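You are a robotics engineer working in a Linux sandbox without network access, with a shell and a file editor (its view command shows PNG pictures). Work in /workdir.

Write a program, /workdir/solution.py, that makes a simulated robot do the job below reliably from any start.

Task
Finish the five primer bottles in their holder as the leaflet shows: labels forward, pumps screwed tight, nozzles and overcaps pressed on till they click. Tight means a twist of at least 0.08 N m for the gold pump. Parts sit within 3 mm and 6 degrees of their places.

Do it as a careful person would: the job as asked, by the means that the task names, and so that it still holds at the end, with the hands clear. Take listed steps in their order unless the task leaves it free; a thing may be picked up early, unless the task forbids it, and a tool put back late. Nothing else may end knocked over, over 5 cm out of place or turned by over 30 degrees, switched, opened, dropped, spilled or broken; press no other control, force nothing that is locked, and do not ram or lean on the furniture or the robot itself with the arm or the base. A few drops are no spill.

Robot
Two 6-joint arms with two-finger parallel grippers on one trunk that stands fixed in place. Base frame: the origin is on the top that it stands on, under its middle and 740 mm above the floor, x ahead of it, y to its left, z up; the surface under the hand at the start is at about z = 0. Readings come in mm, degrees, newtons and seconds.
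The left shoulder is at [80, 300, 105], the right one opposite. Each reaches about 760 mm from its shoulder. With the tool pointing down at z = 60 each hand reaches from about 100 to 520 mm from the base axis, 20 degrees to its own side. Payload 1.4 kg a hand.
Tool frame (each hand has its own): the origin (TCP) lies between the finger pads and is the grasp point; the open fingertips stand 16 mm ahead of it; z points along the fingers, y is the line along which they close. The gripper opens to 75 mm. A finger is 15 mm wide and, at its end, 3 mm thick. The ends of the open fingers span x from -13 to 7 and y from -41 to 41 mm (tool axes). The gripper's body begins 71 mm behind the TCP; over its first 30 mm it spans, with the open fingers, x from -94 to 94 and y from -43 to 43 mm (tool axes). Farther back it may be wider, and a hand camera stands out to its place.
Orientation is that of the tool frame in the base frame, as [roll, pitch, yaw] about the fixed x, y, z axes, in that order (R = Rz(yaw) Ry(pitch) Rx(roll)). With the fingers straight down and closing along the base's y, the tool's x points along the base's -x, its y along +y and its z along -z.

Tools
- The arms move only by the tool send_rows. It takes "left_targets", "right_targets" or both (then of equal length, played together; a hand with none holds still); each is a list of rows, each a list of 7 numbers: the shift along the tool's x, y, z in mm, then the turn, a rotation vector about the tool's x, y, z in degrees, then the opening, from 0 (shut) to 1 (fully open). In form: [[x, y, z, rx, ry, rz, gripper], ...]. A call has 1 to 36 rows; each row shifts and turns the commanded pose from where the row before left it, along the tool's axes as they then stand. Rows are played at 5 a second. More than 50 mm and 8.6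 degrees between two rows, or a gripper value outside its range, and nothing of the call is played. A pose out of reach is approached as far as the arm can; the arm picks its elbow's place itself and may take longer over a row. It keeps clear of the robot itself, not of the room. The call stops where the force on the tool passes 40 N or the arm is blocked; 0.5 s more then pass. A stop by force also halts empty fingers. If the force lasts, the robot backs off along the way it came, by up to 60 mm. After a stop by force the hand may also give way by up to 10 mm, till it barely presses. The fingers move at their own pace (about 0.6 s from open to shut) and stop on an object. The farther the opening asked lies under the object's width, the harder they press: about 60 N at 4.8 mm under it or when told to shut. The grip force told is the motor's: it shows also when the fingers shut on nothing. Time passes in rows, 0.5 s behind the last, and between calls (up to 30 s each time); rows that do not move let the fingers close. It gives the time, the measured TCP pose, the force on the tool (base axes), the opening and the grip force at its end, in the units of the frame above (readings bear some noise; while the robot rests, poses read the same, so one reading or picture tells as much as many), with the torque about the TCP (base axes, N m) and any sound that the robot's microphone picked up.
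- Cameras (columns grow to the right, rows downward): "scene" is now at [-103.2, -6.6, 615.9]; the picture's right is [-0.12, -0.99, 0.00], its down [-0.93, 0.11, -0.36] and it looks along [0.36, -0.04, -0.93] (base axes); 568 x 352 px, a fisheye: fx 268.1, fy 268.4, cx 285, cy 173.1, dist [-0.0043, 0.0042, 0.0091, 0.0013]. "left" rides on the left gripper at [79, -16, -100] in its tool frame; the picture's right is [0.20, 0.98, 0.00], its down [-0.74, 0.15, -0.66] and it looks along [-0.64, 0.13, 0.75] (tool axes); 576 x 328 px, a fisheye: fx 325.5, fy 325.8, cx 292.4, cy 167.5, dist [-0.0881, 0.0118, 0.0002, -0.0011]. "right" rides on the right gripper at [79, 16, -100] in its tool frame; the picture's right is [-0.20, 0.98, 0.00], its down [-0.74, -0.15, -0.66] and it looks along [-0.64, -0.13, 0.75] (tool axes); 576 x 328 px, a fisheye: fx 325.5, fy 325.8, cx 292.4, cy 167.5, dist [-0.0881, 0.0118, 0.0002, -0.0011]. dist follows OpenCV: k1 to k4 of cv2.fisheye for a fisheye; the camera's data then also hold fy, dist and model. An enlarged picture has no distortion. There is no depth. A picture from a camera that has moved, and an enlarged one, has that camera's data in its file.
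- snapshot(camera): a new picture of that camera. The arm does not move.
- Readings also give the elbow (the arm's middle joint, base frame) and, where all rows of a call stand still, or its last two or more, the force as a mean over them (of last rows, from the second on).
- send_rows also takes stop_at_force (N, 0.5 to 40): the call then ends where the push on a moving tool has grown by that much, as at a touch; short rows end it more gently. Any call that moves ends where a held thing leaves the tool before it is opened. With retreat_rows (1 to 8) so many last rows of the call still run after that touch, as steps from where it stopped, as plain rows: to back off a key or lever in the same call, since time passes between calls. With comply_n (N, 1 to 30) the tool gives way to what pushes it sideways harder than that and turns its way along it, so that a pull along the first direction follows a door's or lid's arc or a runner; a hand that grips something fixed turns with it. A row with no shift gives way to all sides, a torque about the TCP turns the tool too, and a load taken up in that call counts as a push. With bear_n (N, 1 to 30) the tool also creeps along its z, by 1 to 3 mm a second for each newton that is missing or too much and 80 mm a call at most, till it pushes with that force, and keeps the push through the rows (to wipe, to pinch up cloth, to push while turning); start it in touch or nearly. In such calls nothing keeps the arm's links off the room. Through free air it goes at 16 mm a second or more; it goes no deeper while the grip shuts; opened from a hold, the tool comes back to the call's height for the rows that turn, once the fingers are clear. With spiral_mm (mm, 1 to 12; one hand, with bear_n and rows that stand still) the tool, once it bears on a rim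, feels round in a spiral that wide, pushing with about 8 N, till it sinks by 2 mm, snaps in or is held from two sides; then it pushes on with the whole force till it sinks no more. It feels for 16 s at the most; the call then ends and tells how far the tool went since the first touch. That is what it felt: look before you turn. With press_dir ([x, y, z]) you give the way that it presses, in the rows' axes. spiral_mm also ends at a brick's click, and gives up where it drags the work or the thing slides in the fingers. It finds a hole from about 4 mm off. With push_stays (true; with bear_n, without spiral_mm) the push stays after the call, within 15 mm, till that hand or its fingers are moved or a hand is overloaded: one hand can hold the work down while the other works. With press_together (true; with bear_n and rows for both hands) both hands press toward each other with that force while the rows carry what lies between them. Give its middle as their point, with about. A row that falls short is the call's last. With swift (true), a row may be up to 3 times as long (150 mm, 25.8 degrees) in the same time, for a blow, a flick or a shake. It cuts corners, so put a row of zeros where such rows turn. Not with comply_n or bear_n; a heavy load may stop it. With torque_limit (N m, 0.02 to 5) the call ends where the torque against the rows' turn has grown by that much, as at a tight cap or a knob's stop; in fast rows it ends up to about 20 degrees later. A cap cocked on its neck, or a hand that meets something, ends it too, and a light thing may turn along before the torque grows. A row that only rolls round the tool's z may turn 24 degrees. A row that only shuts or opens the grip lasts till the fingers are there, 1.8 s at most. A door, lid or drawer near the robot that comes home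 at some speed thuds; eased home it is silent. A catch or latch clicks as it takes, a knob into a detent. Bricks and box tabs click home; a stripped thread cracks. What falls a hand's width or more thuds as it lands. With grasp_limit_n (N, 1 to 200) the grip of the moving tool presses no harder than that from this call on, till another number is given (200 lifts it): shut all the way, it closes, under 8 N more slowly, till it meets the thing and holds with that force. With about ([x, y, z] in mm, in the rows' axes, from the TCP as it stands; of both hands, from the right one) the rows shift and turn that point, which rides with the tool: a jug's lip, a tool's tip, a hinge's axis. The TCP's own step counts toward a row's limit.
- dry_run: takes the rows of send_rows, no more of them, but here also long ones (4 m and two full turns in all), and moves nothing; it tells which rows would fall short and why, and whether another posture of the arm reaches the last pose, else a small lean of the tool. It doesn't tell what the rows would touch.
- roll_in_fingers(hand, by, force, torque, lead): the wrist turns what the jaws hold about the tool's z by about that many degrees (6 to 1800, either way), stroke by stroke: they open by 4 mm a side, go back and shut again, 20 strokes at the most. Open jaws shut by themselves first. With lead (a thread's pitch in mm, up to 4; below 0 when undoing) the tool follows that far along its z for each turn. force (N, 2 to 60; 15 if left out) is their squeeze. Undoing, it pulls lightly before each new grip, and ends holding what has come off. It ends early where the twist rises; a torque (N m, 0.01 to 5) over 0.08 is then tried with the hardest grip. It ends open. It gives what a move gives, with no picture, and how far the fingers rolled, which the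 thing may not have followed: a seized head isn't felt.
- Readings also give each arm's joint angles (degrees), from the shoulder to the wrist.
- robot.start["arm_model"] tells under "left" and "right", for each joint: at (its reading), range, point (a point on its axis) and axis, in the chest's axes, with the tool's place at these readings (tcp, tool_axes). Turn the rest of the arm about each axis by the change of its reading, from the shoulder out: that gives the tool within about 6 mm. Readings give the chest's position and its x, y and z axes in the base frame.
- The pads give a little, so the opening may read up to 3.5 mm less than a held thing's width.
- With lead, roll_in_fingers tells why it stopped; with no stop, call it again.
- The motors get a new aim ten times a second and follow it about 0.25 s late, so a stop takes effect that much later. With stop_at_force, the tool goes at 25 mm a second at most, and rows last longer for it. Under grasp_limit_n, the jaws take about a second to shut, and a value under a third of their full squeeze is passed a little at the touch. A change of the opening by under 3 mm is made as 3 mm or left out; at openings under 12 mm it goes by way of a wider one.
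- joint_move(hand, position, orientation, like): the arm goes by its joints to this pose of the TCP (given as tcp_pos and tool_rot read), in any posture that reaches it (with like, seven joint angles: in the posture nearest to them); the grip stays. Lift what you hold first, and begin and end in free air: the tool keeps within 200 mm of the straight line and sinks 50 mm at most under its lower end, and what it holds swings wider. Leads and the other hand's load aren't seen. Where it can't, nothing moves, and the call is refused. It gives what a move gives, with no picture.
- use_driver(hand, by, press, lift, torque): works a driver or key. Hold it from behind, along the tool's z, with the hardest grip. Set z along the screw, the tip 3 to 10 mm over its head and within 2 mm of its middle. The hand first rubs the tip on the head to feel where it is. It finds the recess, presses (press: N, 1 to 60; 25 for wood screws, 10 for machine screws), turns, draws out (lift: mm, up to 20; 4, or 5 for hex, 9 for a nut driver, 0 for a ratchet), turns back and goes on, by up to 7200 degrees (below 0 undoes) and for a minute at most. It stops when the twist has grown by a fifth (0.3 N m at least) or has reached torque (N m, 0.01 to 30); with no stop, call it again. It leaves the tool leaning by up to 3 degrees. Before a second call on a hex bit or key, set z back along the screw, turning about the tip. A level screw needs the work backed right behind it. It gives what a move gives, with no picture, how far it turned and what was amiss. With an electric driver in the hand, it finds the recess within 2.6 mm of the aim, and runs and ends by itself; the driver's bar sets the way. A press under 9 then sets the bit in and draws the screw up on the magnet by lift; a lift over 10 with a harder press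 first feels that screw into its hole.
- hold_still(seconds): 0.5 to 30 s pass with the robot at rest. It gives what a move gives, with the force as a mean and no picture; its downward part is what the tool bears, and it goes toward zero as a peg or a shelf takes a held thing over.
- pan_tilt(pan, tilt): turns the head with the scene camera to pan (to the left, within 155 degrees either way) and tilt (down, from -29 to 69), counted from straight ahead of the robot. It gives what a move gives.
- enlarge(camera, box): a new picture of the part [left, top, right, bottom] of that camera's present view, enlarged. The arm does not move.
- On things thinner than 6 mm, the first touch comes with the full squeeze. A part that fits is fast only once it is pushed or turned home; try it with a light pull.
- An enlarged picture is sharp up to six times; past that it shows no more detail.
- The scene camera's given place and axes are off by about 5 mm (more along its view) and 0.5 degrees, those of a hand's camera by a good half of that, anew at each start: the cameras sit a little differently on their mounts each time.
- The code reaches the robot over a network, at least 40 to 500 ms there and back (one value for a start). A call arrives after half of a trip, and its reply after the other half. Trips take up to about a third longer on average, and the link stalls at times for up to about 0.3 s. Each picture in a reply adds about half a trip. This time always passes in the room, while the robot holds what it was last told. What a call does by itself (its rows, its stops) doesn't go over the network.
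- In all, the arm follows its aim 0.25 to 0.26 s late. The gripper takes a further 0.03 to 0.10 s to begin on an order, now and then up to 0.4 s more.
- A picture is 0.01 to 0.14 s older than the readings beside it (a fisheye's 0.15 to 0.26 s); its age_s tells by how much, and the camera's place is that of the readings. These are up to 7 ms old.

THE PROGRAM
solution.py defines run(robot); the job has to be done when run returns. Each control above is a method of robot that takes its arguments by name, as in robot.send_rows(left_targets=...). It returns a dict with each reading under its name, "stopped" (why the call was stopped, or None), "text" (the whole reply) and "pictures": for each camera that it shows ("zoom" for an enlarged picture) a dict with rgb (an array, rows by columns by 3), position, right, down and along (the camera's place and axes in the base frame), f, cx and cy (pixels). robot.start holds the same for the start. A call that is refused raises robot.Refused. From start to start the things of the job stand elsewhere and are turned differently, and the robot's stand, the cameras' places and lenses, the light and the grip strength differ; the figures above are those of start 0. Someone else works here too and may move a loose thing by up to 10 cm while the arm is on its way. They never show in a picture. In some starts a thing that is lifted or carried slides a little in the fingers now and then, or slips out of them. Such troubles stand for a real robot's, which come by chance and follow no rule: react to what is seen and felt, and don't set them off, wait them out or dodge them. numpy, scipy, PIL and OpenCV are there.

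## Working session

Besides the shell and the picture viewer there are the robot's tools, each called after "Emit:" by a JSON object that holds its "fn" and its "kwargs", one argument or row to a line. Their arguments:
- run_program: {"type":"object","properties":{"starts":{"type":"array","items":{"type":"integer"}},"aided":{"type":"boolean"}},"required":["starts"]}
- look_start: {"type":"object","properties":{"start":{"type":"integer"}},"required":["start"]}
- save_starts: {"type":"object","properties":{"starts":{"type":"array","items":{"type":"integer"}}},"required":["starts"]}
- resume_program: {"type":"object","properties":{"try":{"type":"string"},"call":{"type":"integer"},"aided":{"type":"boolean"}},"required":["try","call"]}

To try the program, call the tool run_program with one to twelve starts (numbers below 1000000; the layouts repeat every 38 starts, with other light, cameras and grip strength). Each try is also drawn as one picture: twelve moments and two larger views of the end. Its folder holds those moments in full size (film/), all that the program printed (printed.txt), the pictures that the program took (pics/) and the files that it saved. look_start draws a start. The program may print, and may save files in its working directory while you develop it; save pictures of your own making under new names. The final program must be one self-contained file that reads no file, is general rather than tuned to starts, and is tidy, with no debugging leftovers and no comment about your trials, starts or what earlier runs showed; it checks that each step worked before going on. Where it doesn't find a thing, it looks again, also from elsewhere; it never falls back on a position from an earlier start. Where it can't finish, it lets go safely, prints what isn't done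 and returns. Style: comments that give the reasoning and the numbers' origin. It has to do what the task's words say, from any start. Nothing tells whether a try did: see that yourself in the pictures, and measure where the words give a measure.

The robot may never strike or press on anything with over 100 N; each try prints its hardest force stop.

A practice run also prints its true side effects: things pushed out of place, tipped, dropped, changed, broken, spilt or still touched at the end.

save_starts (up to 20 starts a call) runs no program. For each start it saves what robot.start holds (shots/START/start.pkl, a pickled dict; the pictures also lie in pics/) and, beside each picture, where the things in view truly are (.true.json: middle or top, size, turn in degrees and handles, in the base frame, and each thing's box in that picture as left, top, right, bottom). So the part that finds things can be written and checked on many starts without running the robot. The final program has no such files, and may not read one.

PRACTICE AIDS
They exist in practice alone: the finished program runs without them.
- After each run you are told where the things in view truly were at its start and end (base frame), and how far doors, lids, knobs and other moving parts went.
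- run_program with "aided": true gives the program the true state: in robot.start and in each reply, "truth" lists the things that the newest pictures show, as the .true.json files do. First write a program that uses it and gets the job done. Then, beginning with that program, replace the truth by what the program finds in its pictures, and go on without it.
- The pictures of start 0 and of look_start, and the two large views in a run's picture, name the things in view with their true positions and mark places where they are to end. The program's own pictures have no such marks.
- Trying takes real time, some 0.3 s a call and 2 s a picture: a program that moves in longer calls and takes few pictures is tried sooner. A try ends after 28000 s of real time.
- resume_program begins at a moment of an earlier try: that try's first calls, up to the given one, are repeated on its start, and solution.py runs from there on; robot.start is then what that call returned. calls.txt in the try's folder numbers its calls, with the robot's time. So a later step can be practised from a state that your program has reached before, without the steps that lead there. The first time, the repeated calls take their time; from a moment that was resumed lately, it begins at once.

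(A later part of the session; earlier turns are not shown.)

```bash
cd /workdir/dev/src; cat p3_kinematics.py p4_robot.py p5_motion.py
```

```text
# ======================================================================================
# The arms: kinematics and bodies
# ======================================================================================

# Link lengths and ranges are those of robot.start["arm_model"], less its fixed third entry.
# side is +1 for the left arm and -1 for its mirror image. All functions take stacks, too.
LIMITS = np.array([[-148, 173], [-88, 118], [2, 175], [-88, 88], [2, 178], [-118, 118]], float)
UPPER_ARM, FOREARM, WRIST, TCP = 264.0, (-60.0, 0.0, 245.0), 74.0, (44.0, 0.0, 166.3)
FULL_OPENING = 75.0


def arm_base(side):
    return np.array([60.0, 300.0 * side, 0.0])


def link_poses(side, q):
    """The frames of shoulder, upper arm, forearm, wrist, hand motor and hand; each lies on its joint."""
    q = np.moveaxis(np.asarray(q, float), -1, 0)
    shoulder = shift(*arm_base(side)) @ turn("z", -side * q[0])
    upper = shoulder @ shift(20, 0, 105) @ turn("y", q[1])
    fore = upper @ shift(z=UPPER_ARM) @ turn("y", q[2])
    wrist = fore @ shift(*FOREARM) @ turn("y", q[3])
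    motor = wrist @ shift(z=WRIST) @ turn("x", -side * (q[4] - 90))
    return shoulder, upper, fore, wrist, motor, motor @ turn("z", -side * q[5])


def forward(side, q):
    return link_poses(side, q)[-1] @ shift(*TCP)


def inverse(side, T):
    """The joint angles (elbow up) for a pose of the tool; not a number where it is too far."""
    R = T[..., :3, :3]
    x, y, z = np.moveaxis(T[..., :3, 3] - R @ TCP - arm_base(side), -1, 0)
    swing = np.degrees(np.arctan2(y, x))
    M = turn("z", -swing)[..., :3, :3] @ R
    pitch = (np.arctan2(M[..., 0, 2], M[..., 2, 2]) + np.pi / 4) % (2 * np.pi) - np.pi / 4
    out, high = np.hypot(x, y) - 20 - WRIST * np.sin(pitch), z - 105 - WRIST * np.cos(pitch)
    fore = norm(FOREARM)
    cosine = (out ** 2 + high ** 2 - UPPER_ARM ** 2 - fore ** 2) / (2 * UPPER_ARM * fore)
    bend = np.arccos(np.where(abs(cosine) <= 1, cosine, np.nan))
    lift = np.arctan2(out, high) - np.arctan2(fore * np.sin(bend), UPPER_ARM + fore * np.cos(bend))
    elbow = bend + np.arctan2(-FOREARM[0], FOREARM[2])
    sideways = np.pi / 2 + side * np.arcsin(np.clip(M[..., 1, 2], -1, 1))
    roll = -side * np.arctan2(M[..., 1, 0], M[..., 1, 1])
    return np.degrees(np.stack([-side * np.radians(swing), lift, elbow, pitch - lift - elbow, sideways, roll], -1))


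def joint_room(q):
    """How many degrees the tightest joint has left; the elbow counts as straight at 25."""
    room = np.minimum(q - LIMITS[:, 0] - (0, 0, 23, 0, 10, 0), LIMITS[:, 1] - (0, 0, 0, 0, 10, 0) - q).min(-1)
    return np.nan_to_num(room, nan=-90.0)


def hand_pose(point, yaw, lean):
    """Fingers down at point, then tipped by lean toward the heading yaw; the camera is behind them."""
    T = turn("z", yaw) @ turn("y", 180 - np.asarray(lean, float))
    T[..., :3, 3] = point
    return T


def gravity_torques(side, q):
    """The links' weight on each joint, in N m; rough masses do, as the flex is fitted anyway."""
    frames = link_poses(side, q)
    masses = ((1, (0, 0, 132), 1.4), (2, (-30, 0, 122), 1.0), (3, (0, 0, 37), 0.45),
              (4, (0, 0, 0), 0.35), (5, (9, 0, 71), 0.7))
    axes = ((2, -side), (1, 1), (1, 1), (1, 1), (0, -side), (2, -side))
    torques = np.zeros(6)
    for link, centre, mass in masses:
        for joint, (axis, sign) in enumerate(axes[:link + 1]):
            x, y, _ = apply(frames[link], centre) - frames[joint][:3, 3]
            torques[joint] += sign * 9.81e-3 * mass * (frames[joint][:2, axis] @ (-y, x))
    return torques


# A finger as measured with the hands' cameras: z, its back edge's x, and how far its inner
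# and its outer face lie from the opening's edge.
FINGER = np.array([(16, -6.6, 0, 2.2), (15.2, -7.6, 0, 3.0), (-10.8, -28.4, 0.73, 7.55),
                   (-38, -53.6, 2.6, 18.4), (-60, -95, 3, 27)])
FINGER_FRONT = 6.55


def finger_pieces(opening, spare=0.0):
    """Both fingers in the tool's frame, tips first, with so much to spare all round."""
    pieces = []
    for rows, sign in itertools.product((FINGER[:3], FINGER[2:4], FINGER[3:]), (1, -1)):
        corners = [(x, sign * (opening / 2 + y), z + spare) for z, back, inner, outer in rows for x, y in (
            (FINGER_FRONT + spare, inner - spare), (FINGER_FRONT + spare, outer + spare),
            (back - spare, inner - spare), (back - spare, inner + 1 + spare))]
        pieces.append(Piece(corners, "robot" if spare else "dark", traced=len(pieces) < 4))
    return pieces


def hand_pieces(opening):
    """The hand in the tool's frame, for telling what it hides."""
    half = max(48, opening / 2 + 32)
    return finger_pieces(opening, 0.5) + [box((-97, 8), (-half, half), (-102, -61), "robot"),
                                          box((-78, -10), (-34, 34), (-200, -100), "robot")]


CAMERA_PIECES = {side: [box((-10, 90), (-25, 25), (-132, -104), "robot"),
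                        box((68, 108), (-18 * side - 20, -18 * side + 20), (-131, -91), "robot")]
                 for side in (1, -1)}
LINK_PIECES = ([lathe([(52, 0), (52, 150)], "robot", x=10)],
               [box((-48, 48), (-42, 42), (-30, 310), "robot")],
               [Piece([(x + dx, y, z) for x, z in ((-20, -30), (-60, 60), (-60, 280))
                       for dx in (-42, 42) for y in (-45, 45)], "robot")],
               [box((-42, 42), (-45, 45), (-35, 110), "robot")])


def hand_balls(side, opening):
    """The hand in the tool's frame as balls (x, y, z, radius), for keeping it clear of things."""
    balls = []
    for z in (14.5, 11, 6, 0, -6, -13, -21, -30, -40, -52):
        back, thick = (np.interp(-z, -FINGER[:, 0], FINGER[:, k]) for k in (1, 3))
        for x in np.linspace(back + thick / 2, FINGER_FRONT - thick / 2, 5):
            balls += [(x, sign * (opening + thick) / 2, z, thick / 2) for sign in (1, -1)]
    half = max(48, opening / 2 + 32) - 16
    balls += [(x, y, -81, 21) for x in np.linspace(-80, -8, 5) for y in np.linspace(-half, half, 6)]
    balls += [(-44, 0, z, 34) for z in (-110, -135, -160)]
    balls += [(x, -side * x / 5, -118, 14) for x in (0, 20, 40, 60)] + [(88, -18 * side, -111, 22)]
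    return np.array(balls)


LINK_BALLS = {1: np.array([(0, 0, z, 45) for z in np.linspace(110, 264, 5)]),
              2: np.array([(-60, 0, z, 42) for z in np.linspace(50, 245, 6)]),
              3: np.array([(0, 0, 37, 42), (0, 0, 74, 45)])}


# ======================================================================================
# Driving the robot
# ======================================================================================

class Trouble(Exception):
    """A step did not work out; whoever catches this looks again and tries anew."""


# What an arm's readings leave out: the joints' offsets, their flex in degrees per N m, the
# gears' play, and how the camera and the arm's foot sit. Means and spreads are from fits.
OFFSET, FLEX, PLAY, MOUNT, FOOT = (slice(6 * k, 6 * k + 6) for k in range(5))
ERROR_MEAN = np.r_[[0] * 6, 0, 0.05, 0.15, 0.2, 1.0, 0, 0.1, 0.04, 0.04, 0.04, 0.04, 0.08, [0] * 12]
ERROR_SPREAD = np.r_[1.8, 1.5, 1.8, 2.2, 2.0, 3.0, 0.01, 0.07, 0.15, 0.4, 0.7, 0.1, [0.06] * 6,
                     [2.5] * 3, [0.3] * 3, 8, 5, 2.5, 0.3, 0.7, 0.01]


class Arm:
    """One arm. Poses and joint angles are the true ones unless they are called read or aim."""

    def __init__(self, rig, name):
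        self.rig, self.name, self.side = rig, name, 1 if name == "left" else -1
        self.read = rig.tool_reading(name)
        self.aim, self.aim_known = self.read, False
        self.given_mount = inv(self.read) @ camera_pose(rig.lenses[name])
        self.play, self.motors = np.zeros(6), self.read_q
        self.opening = FULL_OPENING
        self.held = self.hold = None  # the part in the fingers, and its pose in the tool's frame
        self.set_errors(ERROR_MEAN)

    def set_errors(self, errors):
        self.errors = errors
        self.mount = self.given_mount @ step(errors[MOUNT])
        self.foot = moved(np.eye(4), errors[FOOT], arm_base(self.side))

    def bias(self, q):
        """True less read joint angles."""
        return self.errors[OFFSET] + self.errors[FLEX] * gravity_torques(self.side, q) - self.errors[PLAY] * self.play

    def frames(self, q):
        return [self.foot @ frame for frame in link_poses(self.side, q)]

    def forward(self, q):
        return self.foot @ forward(self.side, q)

    def inverse(self, T):
        return inverse(self.side, inv(self.foot) @ T)

    def room(self, q):
        return joint_room(q - self.errors[OFFSET])

    @property
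    def read_q(self):
        return inverse(self.side, self.read)

    @property
    def q(self):
        return self.read_q + self.bias(self.read_q)

    @property
    def pose(self):
        return self.forward(self.q)

    @property
    def width(self):
        return self.rig.readings[self.name + "_gripper_width"]

    def note(self, read):
        """Take a new reading of the tool's pose."""
        self.read = read
        self.motors_at(self.read_q)
        if self.held:
            self.held.pose = self.pose @ self.hold

    def motors_at(self, q):
        """Keep track of the side of its play on which each gear lies."""
        self.play = np.clip(self.play + (q - self.motors) / np.maximum(self.errors[PLAY], 0.03), -1, 1)
        self.motors = q

    def body(self, with_camera=True):
        hand = hand_pieces(self.width) + CAMERA_PIECES[self.side] * with_camera
        return [Thing("robot", self.pose, hand)] + [
            Thing("robot", frame, pieces) for frame, pieces in zip(self.frames(self.q), LINK_PIECES)]

    def rows_to(self, aims):
        rows = []
        for aim in aims:
            rows.append([*map(float, twist_of(inv(self.aim) @ aim)), self.opening / FULL_OPENING])
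            self.aim, q = aim, inverse(self.side, aim)
            self.motors_at(np.clip(self.motors, q - 0.5, q + 0.5))  # friction lets them lag so much
        return rows

    def aims_along(self, corners, pace):
        """Aims along straight lines in joint space; pace 1 is just within the limit of a row."""
        aims, here = [], inverse(self.side, self.aim)
        for corner in corners:
            fine = np.linspace(here, corner, 60)
            poses = forward(self.side, fine)
            steps = inv(poses[:-1]) @ poses[1:]
            sizes = np.maximum(norm(steps[:, :3, 3], axis=1) / 48,
                               np.degrees(Rotation.from_matrix(steps[:, :3, :3]).magnitude()) / 8.2)
            run = np.r_[0, np.cumsum(sizes + 1e-9)] / pace
            at = np.interp(np.linspace(0, run[-1], int(run[-1]) + 2)[1:], run, np.linspace(0, 1, 60))
            aims += list(forward(self.side, here + at[:, None] * (corner - here)))
            here = corner
        return aims


class Rig:
    """The robot's controls, its newest readings and its cameras."""

    def __init__(self, robot):
        self.robot, self.readings = robot, robot.start
        self.lenses = robot.start["pictures"]
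        self.arms = [Arm(self, "left"), Arm(self, "right")]
        self.wood = {name: wood_colour(picture) for name, picture in self.lenses.items()}
        self.head, self.head_error = camera_pose(self.lenses["scene"]), np.eye(4)
        self.things = []  # all that is known to stand on the bench

    def tool_reading(self, name):
        T = shift(*self.readings[name + "_tcp_pos"])
        T[:3, :3] = Rotation.from_euler("xyz", self.readings[name + "_tool_rot"], degrees=True).as_matrix()
        return T

    def call(self, control, **arguments):
        reply = getattr(self.robot, control)(**arguments)
        if "left_tcp_pos" in reply:
            self.readings = reply
            for arm in self.arms:
                arm.note(self.tool_reading(arm.name))
        return reply

    def play(self, aims, **options):
        """Send each arm through its aims. Gives the last reply; after a stop the rest is dropped."""
        count = max(len(each) for each in aims.values())
        aims = {arm: list(each) + [each[-1]] * (count - len(each)) for arm, each in aims.items()}
        for first in range(0, count, 36):
            rows = {arm.name + "_targets": arm.rows_to(each[first:first + 36]) for arm, each in aims.items()}
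            reply = self.call("send_rows", **rows, **options)
            if "out of reach" in reply["text"]:
                reply["stopped"] = "out of reach"
            if reply["stopped"] or "bear_n" in options or "comply_n" in options:
                for arm in aims:
                    arm.aim, arm.aim_known = arm.read, False
            if reply["stopped"]:
                break
        return reply

    def besides(self, *things):
        return [thing for thing in self.things if thing not in things]

    def turn_head(self, pan, tilt):
        self.call("pan_tilt", pan=pan, tilt=tilt)
        self.head = camera_pose(self.call("snapshot", camera="scene")["pictures"]["scene"])

    def look(self, arm, points):
        """An enlarged view of these points, from that arm's camera or (with None) the head's."""
        name = arm.name if arm else "scene"
        lens = self.lenses[name]
        pose = arm.pose @ arm.mount if arm else self.head @ self.head_error
        pixels = fisheye_pixels(lens, apply(inv(pose), points))
        size = np.array(lens["rgb"].shape[1::-1])
        low, high = np.clip(pixels.min(0), 0, size), np.clip(pixels.max(0), 0, size)
        half = np.clip((high - low).max() / 2, 48, size / 2)  # 96 px is the sharpest enlargement
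        middle = np.clip((low + high) / 2, half, size - half)
        corners = [int(round(v)) for v in (*(middle - half), *(middle + half))]
        picture = self.call("enlarge", camera=name, box=corners)["pictures"]["zoom"]
        if arm:
            arm.note(camera_pose(picture) @ inv(arm.given_mount))
            pose = arm.pose @ arm.mount
        else:
            pose = camera_pose(picture) @ self.head_error
        parts = [part for each in self.arms for part in each.body(with_camera=each is not arm)]
        return View(picture, pose, self.wood[name], parts)


# ======================================================================================
# Keeping clear, and getting about
# ======================================================================================

PARKED = np.array([-10, -45, 95, 45, 90, 0.0])  # drawn back and up, out of the head camera's view
OVER_PARTS = 95.0                               # no loose part stands as high as this
FAR = 45.0                                      # gaps wider than this are all the same


def gaps(centres, radii, things):
    """For each set of balls, its least distance from things (FAR at most)."""
    least = np.full(centres.shape[:-1], FAR)
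    radii = np.broadcast_to(radii, least.shape)
    low, high = centres.reshape(-1, 3).min(0), centres.reshape(-1, 3).max(0)
    for thing in things:
        reach = thing.radius + FAR
        if norm(thing.middle - np.clip(thing.middle, low, high)) < reach + radii.max():
            near = ((centres - thing.middle) ** 2).sum(-1) < (reach + radii) ** 2
            if near.any():
                least[near] = np.minimum(least[near], thing.distance(centres[near]) - radii[near])
    return least.min(-1)


def carried_points(arm):
    return apply(arm.hold @ inv(arm.held.pose), arm.held.corners()[::3]) if arm.held else np.zeros((0, 3))


def clearance(arm, q, opening, carried=(), floor=0.0, without=()):
    """How far the arm, with the points that it carries, stays from everything at each of the joint angles q."""
    frames = arm.frames(q)
    balls = np.vstack([hand_balls(arm.side, opening)] + [np.r_[point, 0] for point in carried])
    hand = apply(frames[-1] @ shift(*TCP), balls[:, :3])
    centres = np.concatenate([hand] + [apply(frames[k], each[:, :3]) for k, each in LINK_BALLS.items()], -2)
    radii = np.concatenate([balls[:, 3]] + [each[:, 3] for each in LINK_BALLS.values()])
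    things = arm.rig.besides(arm.held, *without)
    things += [part for other in arm.rig.arms if other is not arm for part in other.body()]
    own = [(LINK_PIECES[k][0].distance(apply(inv(frames[k]), hand)) - balls[:, 3]).min(-1) + 8 for k in (0, 1)]
    return np.min([gaps(centres, radii, things), (centres[..., 2] - radii).min(-1) - floor, *own], axis=0)


def reachable(arm, T):
    """Joint angles for T, with the hand tipped outward as far as its wrist needs for that."""
    out = heading(T[:3, 3] - arm_base(arm.side))
    tips = turn("z", out) @ turn("y", -np.arange(0, 90, 1.0)) @ turn("z", -out)
    q = arm.inverse(shift(*T[:3, 3]) @ tips @ shift(*-T[:3, 3]) @ T)
    possible = arm.room(q) > 1
    return q[possible.argmax()] if possible.any() else None


def route(arm, goal, margin):
    """Corners of a clear way in joint space: straight if it can be, else over raised postures."""
    def raised(q, share):
        return q + share * (np.r_[q[0], -15, 75, 70, 90, q[5]] - q)

    start, dice, carried = arm.q, np.random.default_rng(0), carried_points(arm)
    ways = [[]] + [way for share in (0.2, 0.4, 0.7, 1.0) for way in (
        [raised((start + goal) / 2, share)], [raised(start, share), raised(goal, share)])]
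    ways += [[raised(q, dice.uniform(0.2, 1.1)) + dice.normal(0, (15, 12, 12, 12, 20, 20)) for q in (start, goal)]
             for _ in range(60)]
    for way in ways:
        corners = np.array([start, *way, goal])
        if way and arm.room(corners[1:-1]).min() < 1:
            continue
        path = np.vstack([np.linspace(a, b, int(abs(b - a).max() / 2.5) + 2) for a, b in zip(corners, corners[1:])])
        tools = arm.forward(path)
        run = np.r_[0, np.cumsum(norm(np.diff(tools[:, :3, 3], axis=0), axis=1))]
        lowest = apply(tools, np.vstack([carried, (0, 0, 16)]))[..., 2].min(1)

        def keeps(gap, wanted, slope):
            # Next to its ends the way may be as tight as these are, and has to open up from there.
            ends = np.minimum(gap[0] + slope * run, gap[-1] + slope * (run[-1] - run))
            return (gap >= np.minimum(wanted, ends - 2)).all()

        if keeps(lowest, OVER_PARTS, 0.6) and keeps(clearance(arm, path, arm.opening, carried), margin, 0.15):
            return corners[1:]
    raise Trouble(f"no clear way for the {arm.name} arm")


def follow(arm, corners, pace=1.0, rest=0, **options):
    """Go through these true joint angles, then stand still for rest rows."""
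    aims = arm.aims_along([q - arm.bias(q) for q in corners], pace)
    return arm.rig.play({arm: aims + aims[-1:] * rest}, **options)


def find_aim(arm):
    """Rows count from the commanded pose, which is not told; a joint move of no length fixes it."""
    if not arm.aim_known:
        angles = Rotation.from_matrix(arm.read[:3, :3]).as_euler("xyz", degrees=True)
        arm.aim = arm.read
        try:
            reply = arm.rig.call("joint_move", hand=arm.name, position=arm.read[:3, 3].tolist(),
                                 orientation=angles.tolist())
            arm.aim_known = not reply["stopped"]
        except arm.rig.robot.Refused:
            pass


def travel(arm, goal, margin=22.0):
    """Go to these joint angles through free air."""
    find_aim(arm)
    if follow(arm, route(arm, goal, margin), rest=1)["stopped"]:
        raise Trouble(f"the {arm.name} arm was stopped on its way")


def glide(arm, T, stride=12.0, rest=1, steady=False, **options):
    """Move the tool straight to T, by stride mm a row.

    With steady, each joint keeps the lead that its aim has now, so that those that have no
    need to move stay where friction holds them.
    """
    start = arm.pose
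    twist = motion_between(start, T, start[:3, 3])
    count = int(max(norm(twist[:3]) / stride, norm(twist[3:]) / 5)) + 1
    path = arm.inverse(np.array([moved(start, twist * k / count, start[:3, 3]) for k in range(1, count + 1)]))
    if arm.room(path).min() < -1:
        raise Trouble(f"the {arm.name} arm cannot go straight there")
    lead = (inverse(arm.side, arm.aim) - arm.read_q) * steady
    aims = [forward(arm.side, q - arm.bias(q) + lead) for q in path]
    return arm.rig.play({arm: aims + aims[-1:] * rest}, **options)


def settle(arm, T, tolerance, point=(0, 0, 8), tries=6):
    """Correct the aim till that point of the tool is where T puts it; height counts half.

    Friction makes each correction land about 0.5 mm off at random, so this may take a few.
    """
    for _ in range(tries):
        miss = motion_between(arm.pose, T, apply(arm.pose, point))
        if norm(miss[:3] * (1, 1, 0.5)) < tolerance and norm(miss[3:]) < 0.8:
            return
        aim = forward(arm.side, inverse(arm.side, arm.aim) + 0.85 * (arm.inverse(T) - arm.q))
        if not norm(twist_of(inv(arm.aim) @ aim) / (40, 40, 40, 7, 7, 7)) < 1 or arm.rig.play({arm: [aim] * 2})["stopped"]:
            raise Trouble(f"the {arm.name} arm does not follow")


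def set_opening(arm, opening, **options):
    arm.opening = opening
    return arm.rig.play({arm: [arm.aim] * 2}, **options)


def park(arm):
    if abs(arm.read_q - PARKED).max() > 12:
        travel(arm, PARKED)


def take_turn(arm):
    """Only one arm works at a time; the other draws back."""
    for other in arm.rig.arms:
        if other is not arm:
            park(other)
```

```bash
cd /workdir/dev/src; cat p6_calibration.py p7_survey.py
```

```text
# ======================================================================================
# Calibration: where the links and cameras truly are, from views of the bolted holder and rack
# ======================================================================================

def flat_pose(x, y, yaw):
    return shift(x, y) @ turn("z", yaw)


def locate(view, thing, others, reach, twists=(0.0,)):
    """Slide a thing, at its height, by up to reach mm to where it matches the view best."""
    best_score, best_pose = -1.0, thing.pose
    for twist in twists:
        turned = thing.at(moved(thing.pose, (0, 0, 0, 0, 0, twist), thing.middle))
        score, pixels = best_shift(view, turned, others, reach * view.scale(thing.middle))
        if score > best_score:
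            middle = view.on_level(view.project(thing.middle) + pixels, thing.middle[2])
            best_score, best_pose = score, shift(*middle - thing.middle) @ turned.pose
    return best_pose


class Sighting:
    """One view of a mark; it tells how the mark would seem to lie there if given values were true."""

    def __init__(self, rig, arm, view, columns):
        self.arm, self.columns, self.believed = arm, columns, view.pose
        if arm is None:
            self.given = view.pose @ inv(rig.head_error)
        else:
            self.read_q, self.play = arm.read_q, arm.play
            self.torques = gravity_torques(arm.side, self.read_q)
        self.pose = self.pivot = self.whiten = None

    def seeming_pose(self, values):
        if self.arm is None:
            camera = self.given @ step(values[:6])
        else:
            q = self.read_q + values[OFFSET] + values[FLEX] * self.torques - values[PLAY] * self.play
            tool = moved(forward(self.arm.side, q), values[FOOT], arm_base(self.arm.side))
            camera = tool @ self.arm.given_mount @ step(values[MOUNT])
        return self.believed @ inv(camera) @ flat_pose(*values[-3:])

    def miss(self, values):
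        """The twist from the measured to the seeming pose, and its slopes by the values."""
        values = values[self.columns]
        twists = np.array([motion_between(self.pose, self.seeming_pose(values + nudge), self.pivot)
                           for nudge in 0.01 * np.eye(len(values) + 1, len(values), -1)])
        return twists[0], (twists[1:] - twists[0]).T / 0.01


class FingerSighting(Sighting):
    """A view of the hand's own open fingers, which tells how its camera sits."""

    def __init__(self, arm, view, columns):
        self.arm, self.columns, self.believed = arm, columns[MOUNT], view.pose

    def seeming_pose(self, values):
        return self.believed @ inv(self.arm.given_mount @ step(values))


class Calibration:
    """One least-squares fit of both arms' errors, the head camera's mount and the marks' places."""

    def __init__(self, rig, marks):
        self.rig, self.marks, self.sightings = rig, marks, []
        groups = [(arm, ERROR_MEAN, ERROR_SPREAD) for arm in rig.arms] + [(None, np.zeros(6), (3, 3, 5, 0.35, 0.35, 0.35))]
        groups += [(mark, twist_of(mark.pose)[[0, 1, 5]], (12, 12, 2)) for mark in marks]
        owners, means, spreads = zip(*groups)
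        ends = np.cumsum([len(mean) for mean in means])
        self.columns = {owner: np.arange(end - len(mean), end) for owner, mean, end in zip(owners, means, ends)}
        self.mean, self.spread = np.concatenate(means), np.concatenate(spreads)
        self.values, self.covariance = self.mean.copy(), np.diag(self.spread ** 2)

    def sight(self, arm, view):
        """Measure each mark that the view shows, and refit. Tells whether any was found."""
        found = False
        for mark in self.marks:
            if view.shows(view.project(apply(mark.pose, mark.pieces[0].corners))).sum() < 3:
                continue
            seen = Sighting(self.rig, arm, view, np.r_[self.columns[arm], self.columns[mark]])
            expected = mark.at(seen.seeming_pose(self.values[seen.columns]))
            seen.pose, seen.pivot = expected.pose, expected.middle
            slopes = seen.miss(self.values)[1]
            doubt = np.sqrt(np.diag(slopes @ self.covariance[np.ix_(seen.columns, seen.columns)] @ slopes.T))
            twists = np.arange(-int(doubt[5]), int(doubt[5]) + 1) * 2.2
            others = [thing for thing in self.rig.things if thing is not mark]
            start = locate(view, expected, others, 3 + 3 * doubt[:3].max(), twists)
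            fit = Fit([view], expected, others, 3 * doubt + (3, 3, 3, 1, 1, 1), reach=5 + doubt.max(), start=start)
            if fit.score > 0.6 and fit.seen > 0.35:
                # Besides the fit's own doubt, a camera is about 0.25 mm and 0.06 degrees off the model.
                lever = np.eye(6)
                lever[:3, 3:] = np.radians(np.cross(np.eye(3), fit.pivot - view.eye)).T
                noise = fit.covariance + lever @ np.diag([0.25 ** 2] * 3 + [0.06 ** 2] * 3) @ lever.T
                seen.pose, seen.whiten = fit.pose, inv(np.linalg.cholesky(noise))
                self.sightings.append(seen)
                self.solve()
                found = True
        return found

    def sight_fingers(self, arm):
        fingers = Thing("fingers", arm.pose, finger_pieces(arm.width))
        tips = apply(arm.pose, (0, 0, 8))
        view = self.rig.look(arm, around(tips, 62))
        view.robot_parts = []
        pixels = best_shift(view, fingers, [], 7 * view.scale(tips))[1]
        start = shift(*view.pose[:3, :2] @ pixels / view.scale(tips)) @ fingers.pose
        fit = Fit([view], fingers, [], (4, 4, 4, 1, 1, 1), reach=8, pivot=tips, start=start)
        if fit.score > 0.75:
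            seen = FingerSighting(arm, view, self.columns[arm])
            noise = fit.covariance + np.diag([0.15 ** 2] * 3 + [0.3 ** 2] * 3)
            seen.pose, seen.pivot, seen.whiten = fit.pose, tips, inv(np.linalg.cholesky(noise))
            self.sightings.append(seen)
            self.solve()
        return fit.score > 0.75

    def solve(self):
        for careful in (False, True):
            normal = np.diag(self.spread ** -2.0)
            pull = normal @ (self.mean - self.values)
            for seen in self.sightings:
                miss, slopes = (seen.whiten @ each for each in seen.miss(self.values))
                weight = 1 / (1 + miss @ miss / 60) if careful else 1.0  # a false match must not count
                normal[np.ix_(seen.columns, seen.columns)] += weight * slopes.T @ slopes
                pull[seen.columns] -= weight * slopes.T @ miss
            self.covariance = inv(normal)
            self.values = self.values + self.covariance @ pull
        for arm in self.rig.arms:
            arm.set_errors(self.values[self.columns[arm]])
        self.rig.head_error = step(self.values[self.columns[None]])
        for mark in self.marks:
            mark.pose = flat_pose(*self.values[self.columns[mark]])

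    def postures(self, arm):
        """Many postures, well above everything, in which the arm's camera faces one of the marks."""
        dice, count = np.random.default_rng(1), 3000
        targets = np.array([mark.middle for mark in self.marks])[dice.integers(len(self.marks), size=count)]
        q = dice.uniform((-60, -30, 50, 10, 50, -100), (110, 60, 140, 82, 130, 100), (count * 20, 6))
        cameras = arm.forward(q) @ arm.mount
        to_target = np.repeat(targets, 20, axis=0) - cameras[:, :3, 3]
        local = np.einsum("nij,ni->nj", cameras[:, :3, :3], unit(to_target))
        # The fingers fill the lower part of the picture, so the mark belongs above its middle.
        good = (abs(local[:, 0]) < 0.25) & (abs(local[:, 1] + 0.13) < 0.13) & (local[:, 2] > 0)
        good &= (norm(to_target, axis=1) < 460) & (unit(to_target)[:, 2] < -0.55)
        q, distances = q[good], norm(to_target[good], axis=1)
        clear = clearance(arm, q, FULL_OPENING, floor=OVER_PARTS - 20) > 40
        return q[clear], distances[clear]

    def run(self, arm, views=9):
        """Look at the marks from postures as unlike as can be; at first from afar, as errors are large."""
        q, distances = self.postures(arm)
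        unlikeness, used, finger_views = distances - 2 * abs(q[:, 4:] - (90, 0)).sum(1), [], 0
        for _ in range(views + 5):
            if len(used) == views:
                return
            best = unlikeness.argmax()
            unlikeness[norm(q - q[best], axis=1) < 20] = -np.inf
            try:
                travel(arm, q[best], margin=35.0)
            except Trouble:
                continue
            if self.sight(arm, self.rig.look(arm, np.vstack([mark.corners() for mark in self.marks]))):
                used.append(q[best])
                if len(used) > 2 and finger_views < 3:
                    finger_views += self.sight_fingers(arm)
                apart = norm((q[:, None] - used) * (1, 1.3, 1.3, 1, 1.2, 0.5), axis=2).min(1) - 0.12 * distances
                unlikeness = np.where(np.isinf(unlikeness), unlikeness, apart)
        if len(used) < 5:
            raise Trouble(f"the {arm.name} camera did not find the holder")


# ======================================================================================
# Finding the bench's fittings
# ======================================================================================

def slab(xs, ys, zs):
    return box(xs, ys, zs, "other", traced=False)


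# What else is there, with a little to spare: these count from the holder's middle ...
FITTINGS = [[slab((-90, 165), (-720, -495), (0, 75)), slab((110, 420), (-900, -495), (0, 350))],  # tester stand
            [slab((425, 600), (-900, 700), (0, 900))], [slab((-600, 600), (620, 800), (0, 900))]]  # wall, shelves
# ... and these from the base: the head's pole and the arms' feet.
TRUNK = [[lathe([(53, 0), (53, 14)], "robot"),
          Piece([(x + dx, y, z) for x, z in ((5, 0), (-185, 600)) for dx in (-42, 42) for y in (-38, 38)], "robot")],
         [slab((23, 96), (199, 401), (0, 8))], [slab((23, 96), (-401, -199), (0, 8))]]
# The leaflet is a board that leans back by 30 degrees; its frame lies in the middle of its foot.
SHAPES["leaflet"] = [
    Piece(apply(turn("y", 30), list(itertools.product((0, 4), (-210, 210), (0, 335)))), "white"),
    Piece([(x, y, z) for x, z in ((6, 0), (175, 0), (171, 288)) for y in (-208, 208)], "other", traced=False)]


def top_view(views, colours, xs, ys, z):
    """How much each point of a grid at that height has one of these colours, in the view that says most."""
    points = np.stack([*np.meshgrid(xs, ys, indexing="ij"), np.full((len(xs), len(ys)), z)], -1)
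    result = np.zeros(points.shape[:2], np.float32)
    for view in views:
        pixels = view.project(points)
        result = np.maximum(result, view.shows(pixels) * sum(sample(view.likeness(c), pixels) for c in colours))
    return result


def find_holder(views):
    """The holder is the slate bar of its size with none of that colour round it."""
    xs, ys = np.arange(120, 520, 2.0), np.arange(-560, 620, 2.0)
    dark = top_view(views, ("slate", "black"), xs, ys, HOLDER_TOP - 3)
    inside, around = (cv2.boxFilter(dark, -1, size, normalize=False, borderType=cv2.BORDER_CONSTANT)
                      for size in ((151, 33), (171, 53)))
    i, j = np.unravel_index((2 * inside - around).argmax(), dark.shape)
    return Thing("holder", shift(xs[i], ys[j]))


def find_leaflet(views, holder):
    """Its foot is the place behind the holder where the bench turns white over the board's width."""
    xs, ys = holder.pose[0, 3] + np.arange(150, 330, 2.0), holder.pose[1, 3] + np.arange(-400, 500, 2.0)
    white = cv2.boxFilter(top_view(views, ("white",), xs, ys, 0), -1, (210, 7), borderType=cv2.BORDER_CONSTANT)
    rise = white[8:] - white[:-8]
    i, j = np.unravel_index(rise.argmax(), rise.shape)
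    leaflet = Thing("leaflet", shift(xs[i + 4], ys[j]))
    leaflet.pose = Fit(views, leaflet, [], (5, 8, 0.01, 0.01, 0.5, 3), reach=14, pivot=leaflet.pose[:3, 3]).pose
    return leaflet


# ======================================================================================
# Finding the parts
# ======================================================================================

# The patch by which a part is first noticed: its colour, its size and its height in the part.
PATCHES = {colour: (colour, 42.0, 36.0) for colour in COLOURS}
PATCHES.update(pump=("gold", 24.0, 63.0), nozzle=("white", 16.0, 7.0), overcap=("dark", 28.0, 15.0))
KINDS = {**dict.fromkeys(COLOURS, 1), "pump": 5, "nozzle": 5, "overcap": 5}
BENCH_FRONT = -40.0


def patch_map(view, kind):
    colour = PATCHES[kind][0]
    return np.clip(view.likeness(colour) / 1.5 - 1.5, 0, 1) if colour == "dark" else view.likeness(colour)


def patches(view, kind):
    """Pixels at which the view has a patch of that kind's colour and size."""
    size = PATCHES[kind][1] * view.scale(view.on_level(view.size / 2, 0))
    skip = max(int(size / 12), 1)
    image = cv2.blur(patch_map(view, kind), (skip, skip))[::skip, ::skip]
    inner, outer = (cv2.GaussianBlur(image, (0, 0), share * size / skip) for share in (0.22, 0.7))
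    standing_out = inner - 0.8 * outer
    peaks = (standing_out == cv2.dilate(standing_out, np.ones((7, 7)))) & (standing_out > 0.15)
    return np.argwhere(peaks)[:, ::-1] * float(skip)


def unhidden(view, points, others):
    """Which of these points the view shows."""
    reach, rays = norm(points - view.eye, axis=1), unit(points - view.eye)
    free = view.shows(view.project(points)) & (view.depth(points) > 20)
    for _, _, hits in first_hits(view.eye, rays, list(others) + view.robot_parts):
        free &= hits > reach
    return free


def quality_of(view, part, fit, others):
    """From 0 to 1: how well outline and colour agree with the part, and how much of it shows."""
    whole = Outline(view, part, [], free=True)
    showing = fit.seen * whole.total / max(len(whole.points), 1)
    main = part.pieces[0]
    inside = apply(part.pose, main.middle + np.vstack([(main.corners[::3] - main.middle) * k for k in (0.4, 0.75)]))
    inside = inside[unhidden(view, inside, others)]
    filled = sample(patch_map(view, part.kind), view.project(inside)).mean() if len(inside) else 0.0
    score = fit.score
    if part.kind == "nozzle" and score > 0.4:  # its shaded side is as bright as the wood, so go by colour
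        contrast = Outline(view, part, others).contrast(np.zeros((1, 1, 2)), 2 * view.scale(part.middle))
        score = np.clip(contrast / 0.6, 0, 1).sum() / max(len(contrast), 1)
    return score * min(showing + 0.25, 1) * min(filled / 0.45, 1)


def rest_poses(kind, odd):
    """The ways in which such a part rests, with its patch over the origin: the usual or the odd ones."""
    to_patch = shift(z=-PATCHES[kind][2])
    radius = HANDLING[kind].width / 2

    def lying(height, tilt, spins=(0,)):
        return [shift(z=height) @ turn("z", yaw) @ turn("y", tilt) @ turn("z", spin) @ to_patch
                for yaw in range(0, 360 if kind in COLOURS + ("pump",) else 180, 10) for spin in spins]

    if kind == "pump":  # an odd one leans on the holder or lies on it
        return lying(13, 110) + lying(21, 128) + lying(radius + HOLDER_TOP, 90) if odd else lying(radius, 90)
    if odd:
        return lying(radius, 90, (0, 90) if kind in COLOURS else (0,))
    return list(turn("z", np.arange(0, 180 if kind in COLOURS else 1, 12)))


def match(view, kind, pixel, others, odd):
    """The part of that kind that best explains the patch at pixel, with its quality; or None."""
    guesses = []
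    for pose in rest_poses(kind, odd):
        height = apply(pose, (0, 0, PATCHES[kind][2]))[2]
        patch = view.on_level(pixel, height)
        guess = Thing(kind, shift(*patch[:2]) @ pose)
        if min(other.distance(patch) for other in others) > 0 or odd:
            score, pixels = best_shift(view, guess, others, 0.25 * PATCHES[kind][1] * view.scale(patch))
            guesses.append((score, guess.at(shift(*view.on_level(pixel + pixels, height) - patch) @ guess.pose)))
    best = None
    for score, guess in sorted(guesses, key=lambda each: -each[0])[:3]:
        if score > 0.15:
            tilt = 6.0 if odd and kind == "pump" else 0.3
            fit = Fit([view], guess, others, (4, 4, 0.3, tilt, tilt, 8), reach=5)
            part = guess.at(fit.pose)
            part.quality = quality_of(view, part, fit, others)
            if best is None or part.quality > best.quality:
                best = part
    return best


def overlap(a, b):
    """Whether two things reach into each other by more than measuring can explain."""
    def cores(thing):
        return apply(thing.pose, np.vstack([piece.middle + (piece.corners[::5] - piece.middle) * k
                                            for piece in thing.pieces for k in (0, 0.5)]))
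    return a.distance(cores(b)).min() < -1.5 or b.distance(cores(a)).min() < -1.5


def unexplained(view, kind, pixel, others, odd):
    """Whether a patch lies over the bench and belongs to none of the others."""
    height = 40.0 if odd else 13.0 if kind == "pump" else PATCHES[kind][2]
    patch, bench = view.on_level(pixel[None], height), view.on_level(pixel[None], 0.0)
    return (patch[0, 0] > BENCH_FRONT and unhidden(view, patch, others)[0]
            and unhidden(view, bench, [other for other in others if other.kind == kind])[0])


def find_parts(views, wanted, known, odd=False):
    """The parts that the views show besides the known things; wanted tells how many of each kind are sought."""
    sought = [(view, kind, pixel) for kind, count in wanted.items() if count > 0
              for view in views for pixel in patches(view, kind)]
    parts = []
    for least in (0.82, 0.65):  # the sure ones first, as they may hide some of the others
        others = known + parts
        matches = [match(view, kind, pixel, others, odd) for view, kind, pixel in sought
                   if sum(part.kind == kind for part in parts) < wanted[kind]
                   and unexplained(view, kind, pixel, others, odd)]
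        for part in sorted(filter(None, matches), key=lambda each: -each.quality):
            trace("match", part)
            if (part.quality > least and sum(other.kind == part.kind for other in parts) < wanted[part.kind]
                    and not any(overlap(part, other) for other in parts + [k for k in known if k.kind in KINDS])):
                parts.append(part)
    return parts


def head_views(rig, holder):
    """The head camera's enlarged views of all the bench on which parts may lie."""
    views = []
    for y in holder.pose[1, 3] + np.array([410, 150, -110, -370]):
        rig.turn_head(0.8 * heading((380, y)), 56)
        views += [rig.look(None, ring(195, 20, x, y, n=8)) for x in (140, 460)]
    return views


class Search:
    """Keeps the odds that a missing part lies at each place, and takes a hand's camera where they are best."""

    def __init__(self, rig, holder):
        self.rig, self.dice = rig, np.random.default_rng(2)
        xs, ys = np.arange(0, 421 + holder.pose[0, 3] - 20, 20.0), holder.pose[1, 3] + np.arange(-480, 581, 20.0)
        cells = np.array([(x, y, 10.0) for x in xs for y in ys])
        bodies = rig.things + [arm.body()[1] for arm in rig.arms]
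        self.cells = cells[gaps(cells[:, None], 0.0, bodies) > 5]
        self.odds = np.ones(len(self.cells))

    def shown(self, view):
        """A cell counts as shown if the bench is in plain view for 10 mm round it."""
        return np.all([unhidden(view, self.cells + offset, self.rig.things) for offset in ring(10, 0, n=4)], axis=0)

    def note(self, views):
        for view in views:
            self.odds[self.shown(view)] *= 0.03

    def look(self):
        count = 250
        targets = self.cells[self.dice.choice(len(self.cells), count, p=self.odds / self.odds.sum())]
        yaw, slant, distance = self.dice.uniform((-180, 0, 250), (180, 35, 380), (count, 3)).T
        sight = hand_pose(targets, yaw, slant)
        eyes = targets - sight[:, :3, 2] * distance[:, None]
        options = []
        for arm in self.rig.arms:
            poses = hand_pose(eyes, yaw, slant - 27)  # at 27 degrees to the fingers the camera sees past their tips
            poses[:, :3, 3] -= poses[:, :3, :3] @ arm.mount[:3, 3]
            q = arm.inverse(poses)
            for k in np.flatnonzero(arm.room(q) > 3)[:25]:
                if clearance(arm, q[k:k + 1], FULL_OPENING, floor=OVER_PARTS - 30)[0] > 30:
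                    near = norm(self.cells - targets[k], axis=1) < 0.3 * distance[k]
                    rays = self.cells[near] - eyes[k]
                    hits = first_hits(eyes[k], unit(rays), self.rig.things + [arm.body()[1]])
                    free = np.all([reach > norm(rays, axis=1) for _, _, reach in hits] + [near[near]], axis=0)
                    options.append((self.odds[near][free].sum(), arm, q[k], ring(0.4 * distance[k], 10, *targets[k, :2])))
        for _, arm, q, field in sorted(options, key=lambda each: -each[0])[:6]:
            try:
                take_turn(arm)
                arm.opening = FULL_OPENING
                travel(arm, q)
            except Trouble:
                continue
            view = self.rig.look(arm, field)
            self.note([view])
            return [view]
        return []


def survey(rig, holder, wanted, tries, odd_kinds=("pump",)):
    """Find the wanted loose parts afresh: with the head's camera, then with the hands' for the rest."""
    for arm in rig.arms:
        park(arm)
    wanted, views = dict(wanted), head_views(rig, holder)

    def take_stock(views):
        for odd in (False, True):
            sought = {kind: count for kind, count in wanted.items() if kind in odd_kinds or not odd}
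            for part in find_parts(views, sought, rig.things, odd):
                rig.things.append(part)
                wanted[part.kind] -= 1

    take_stock(views)
    search = Search(rig, holder)
    search.note(views)
    for _ in range(tries):
        if any(wanted.values()):
            take_stock(search.look())
```

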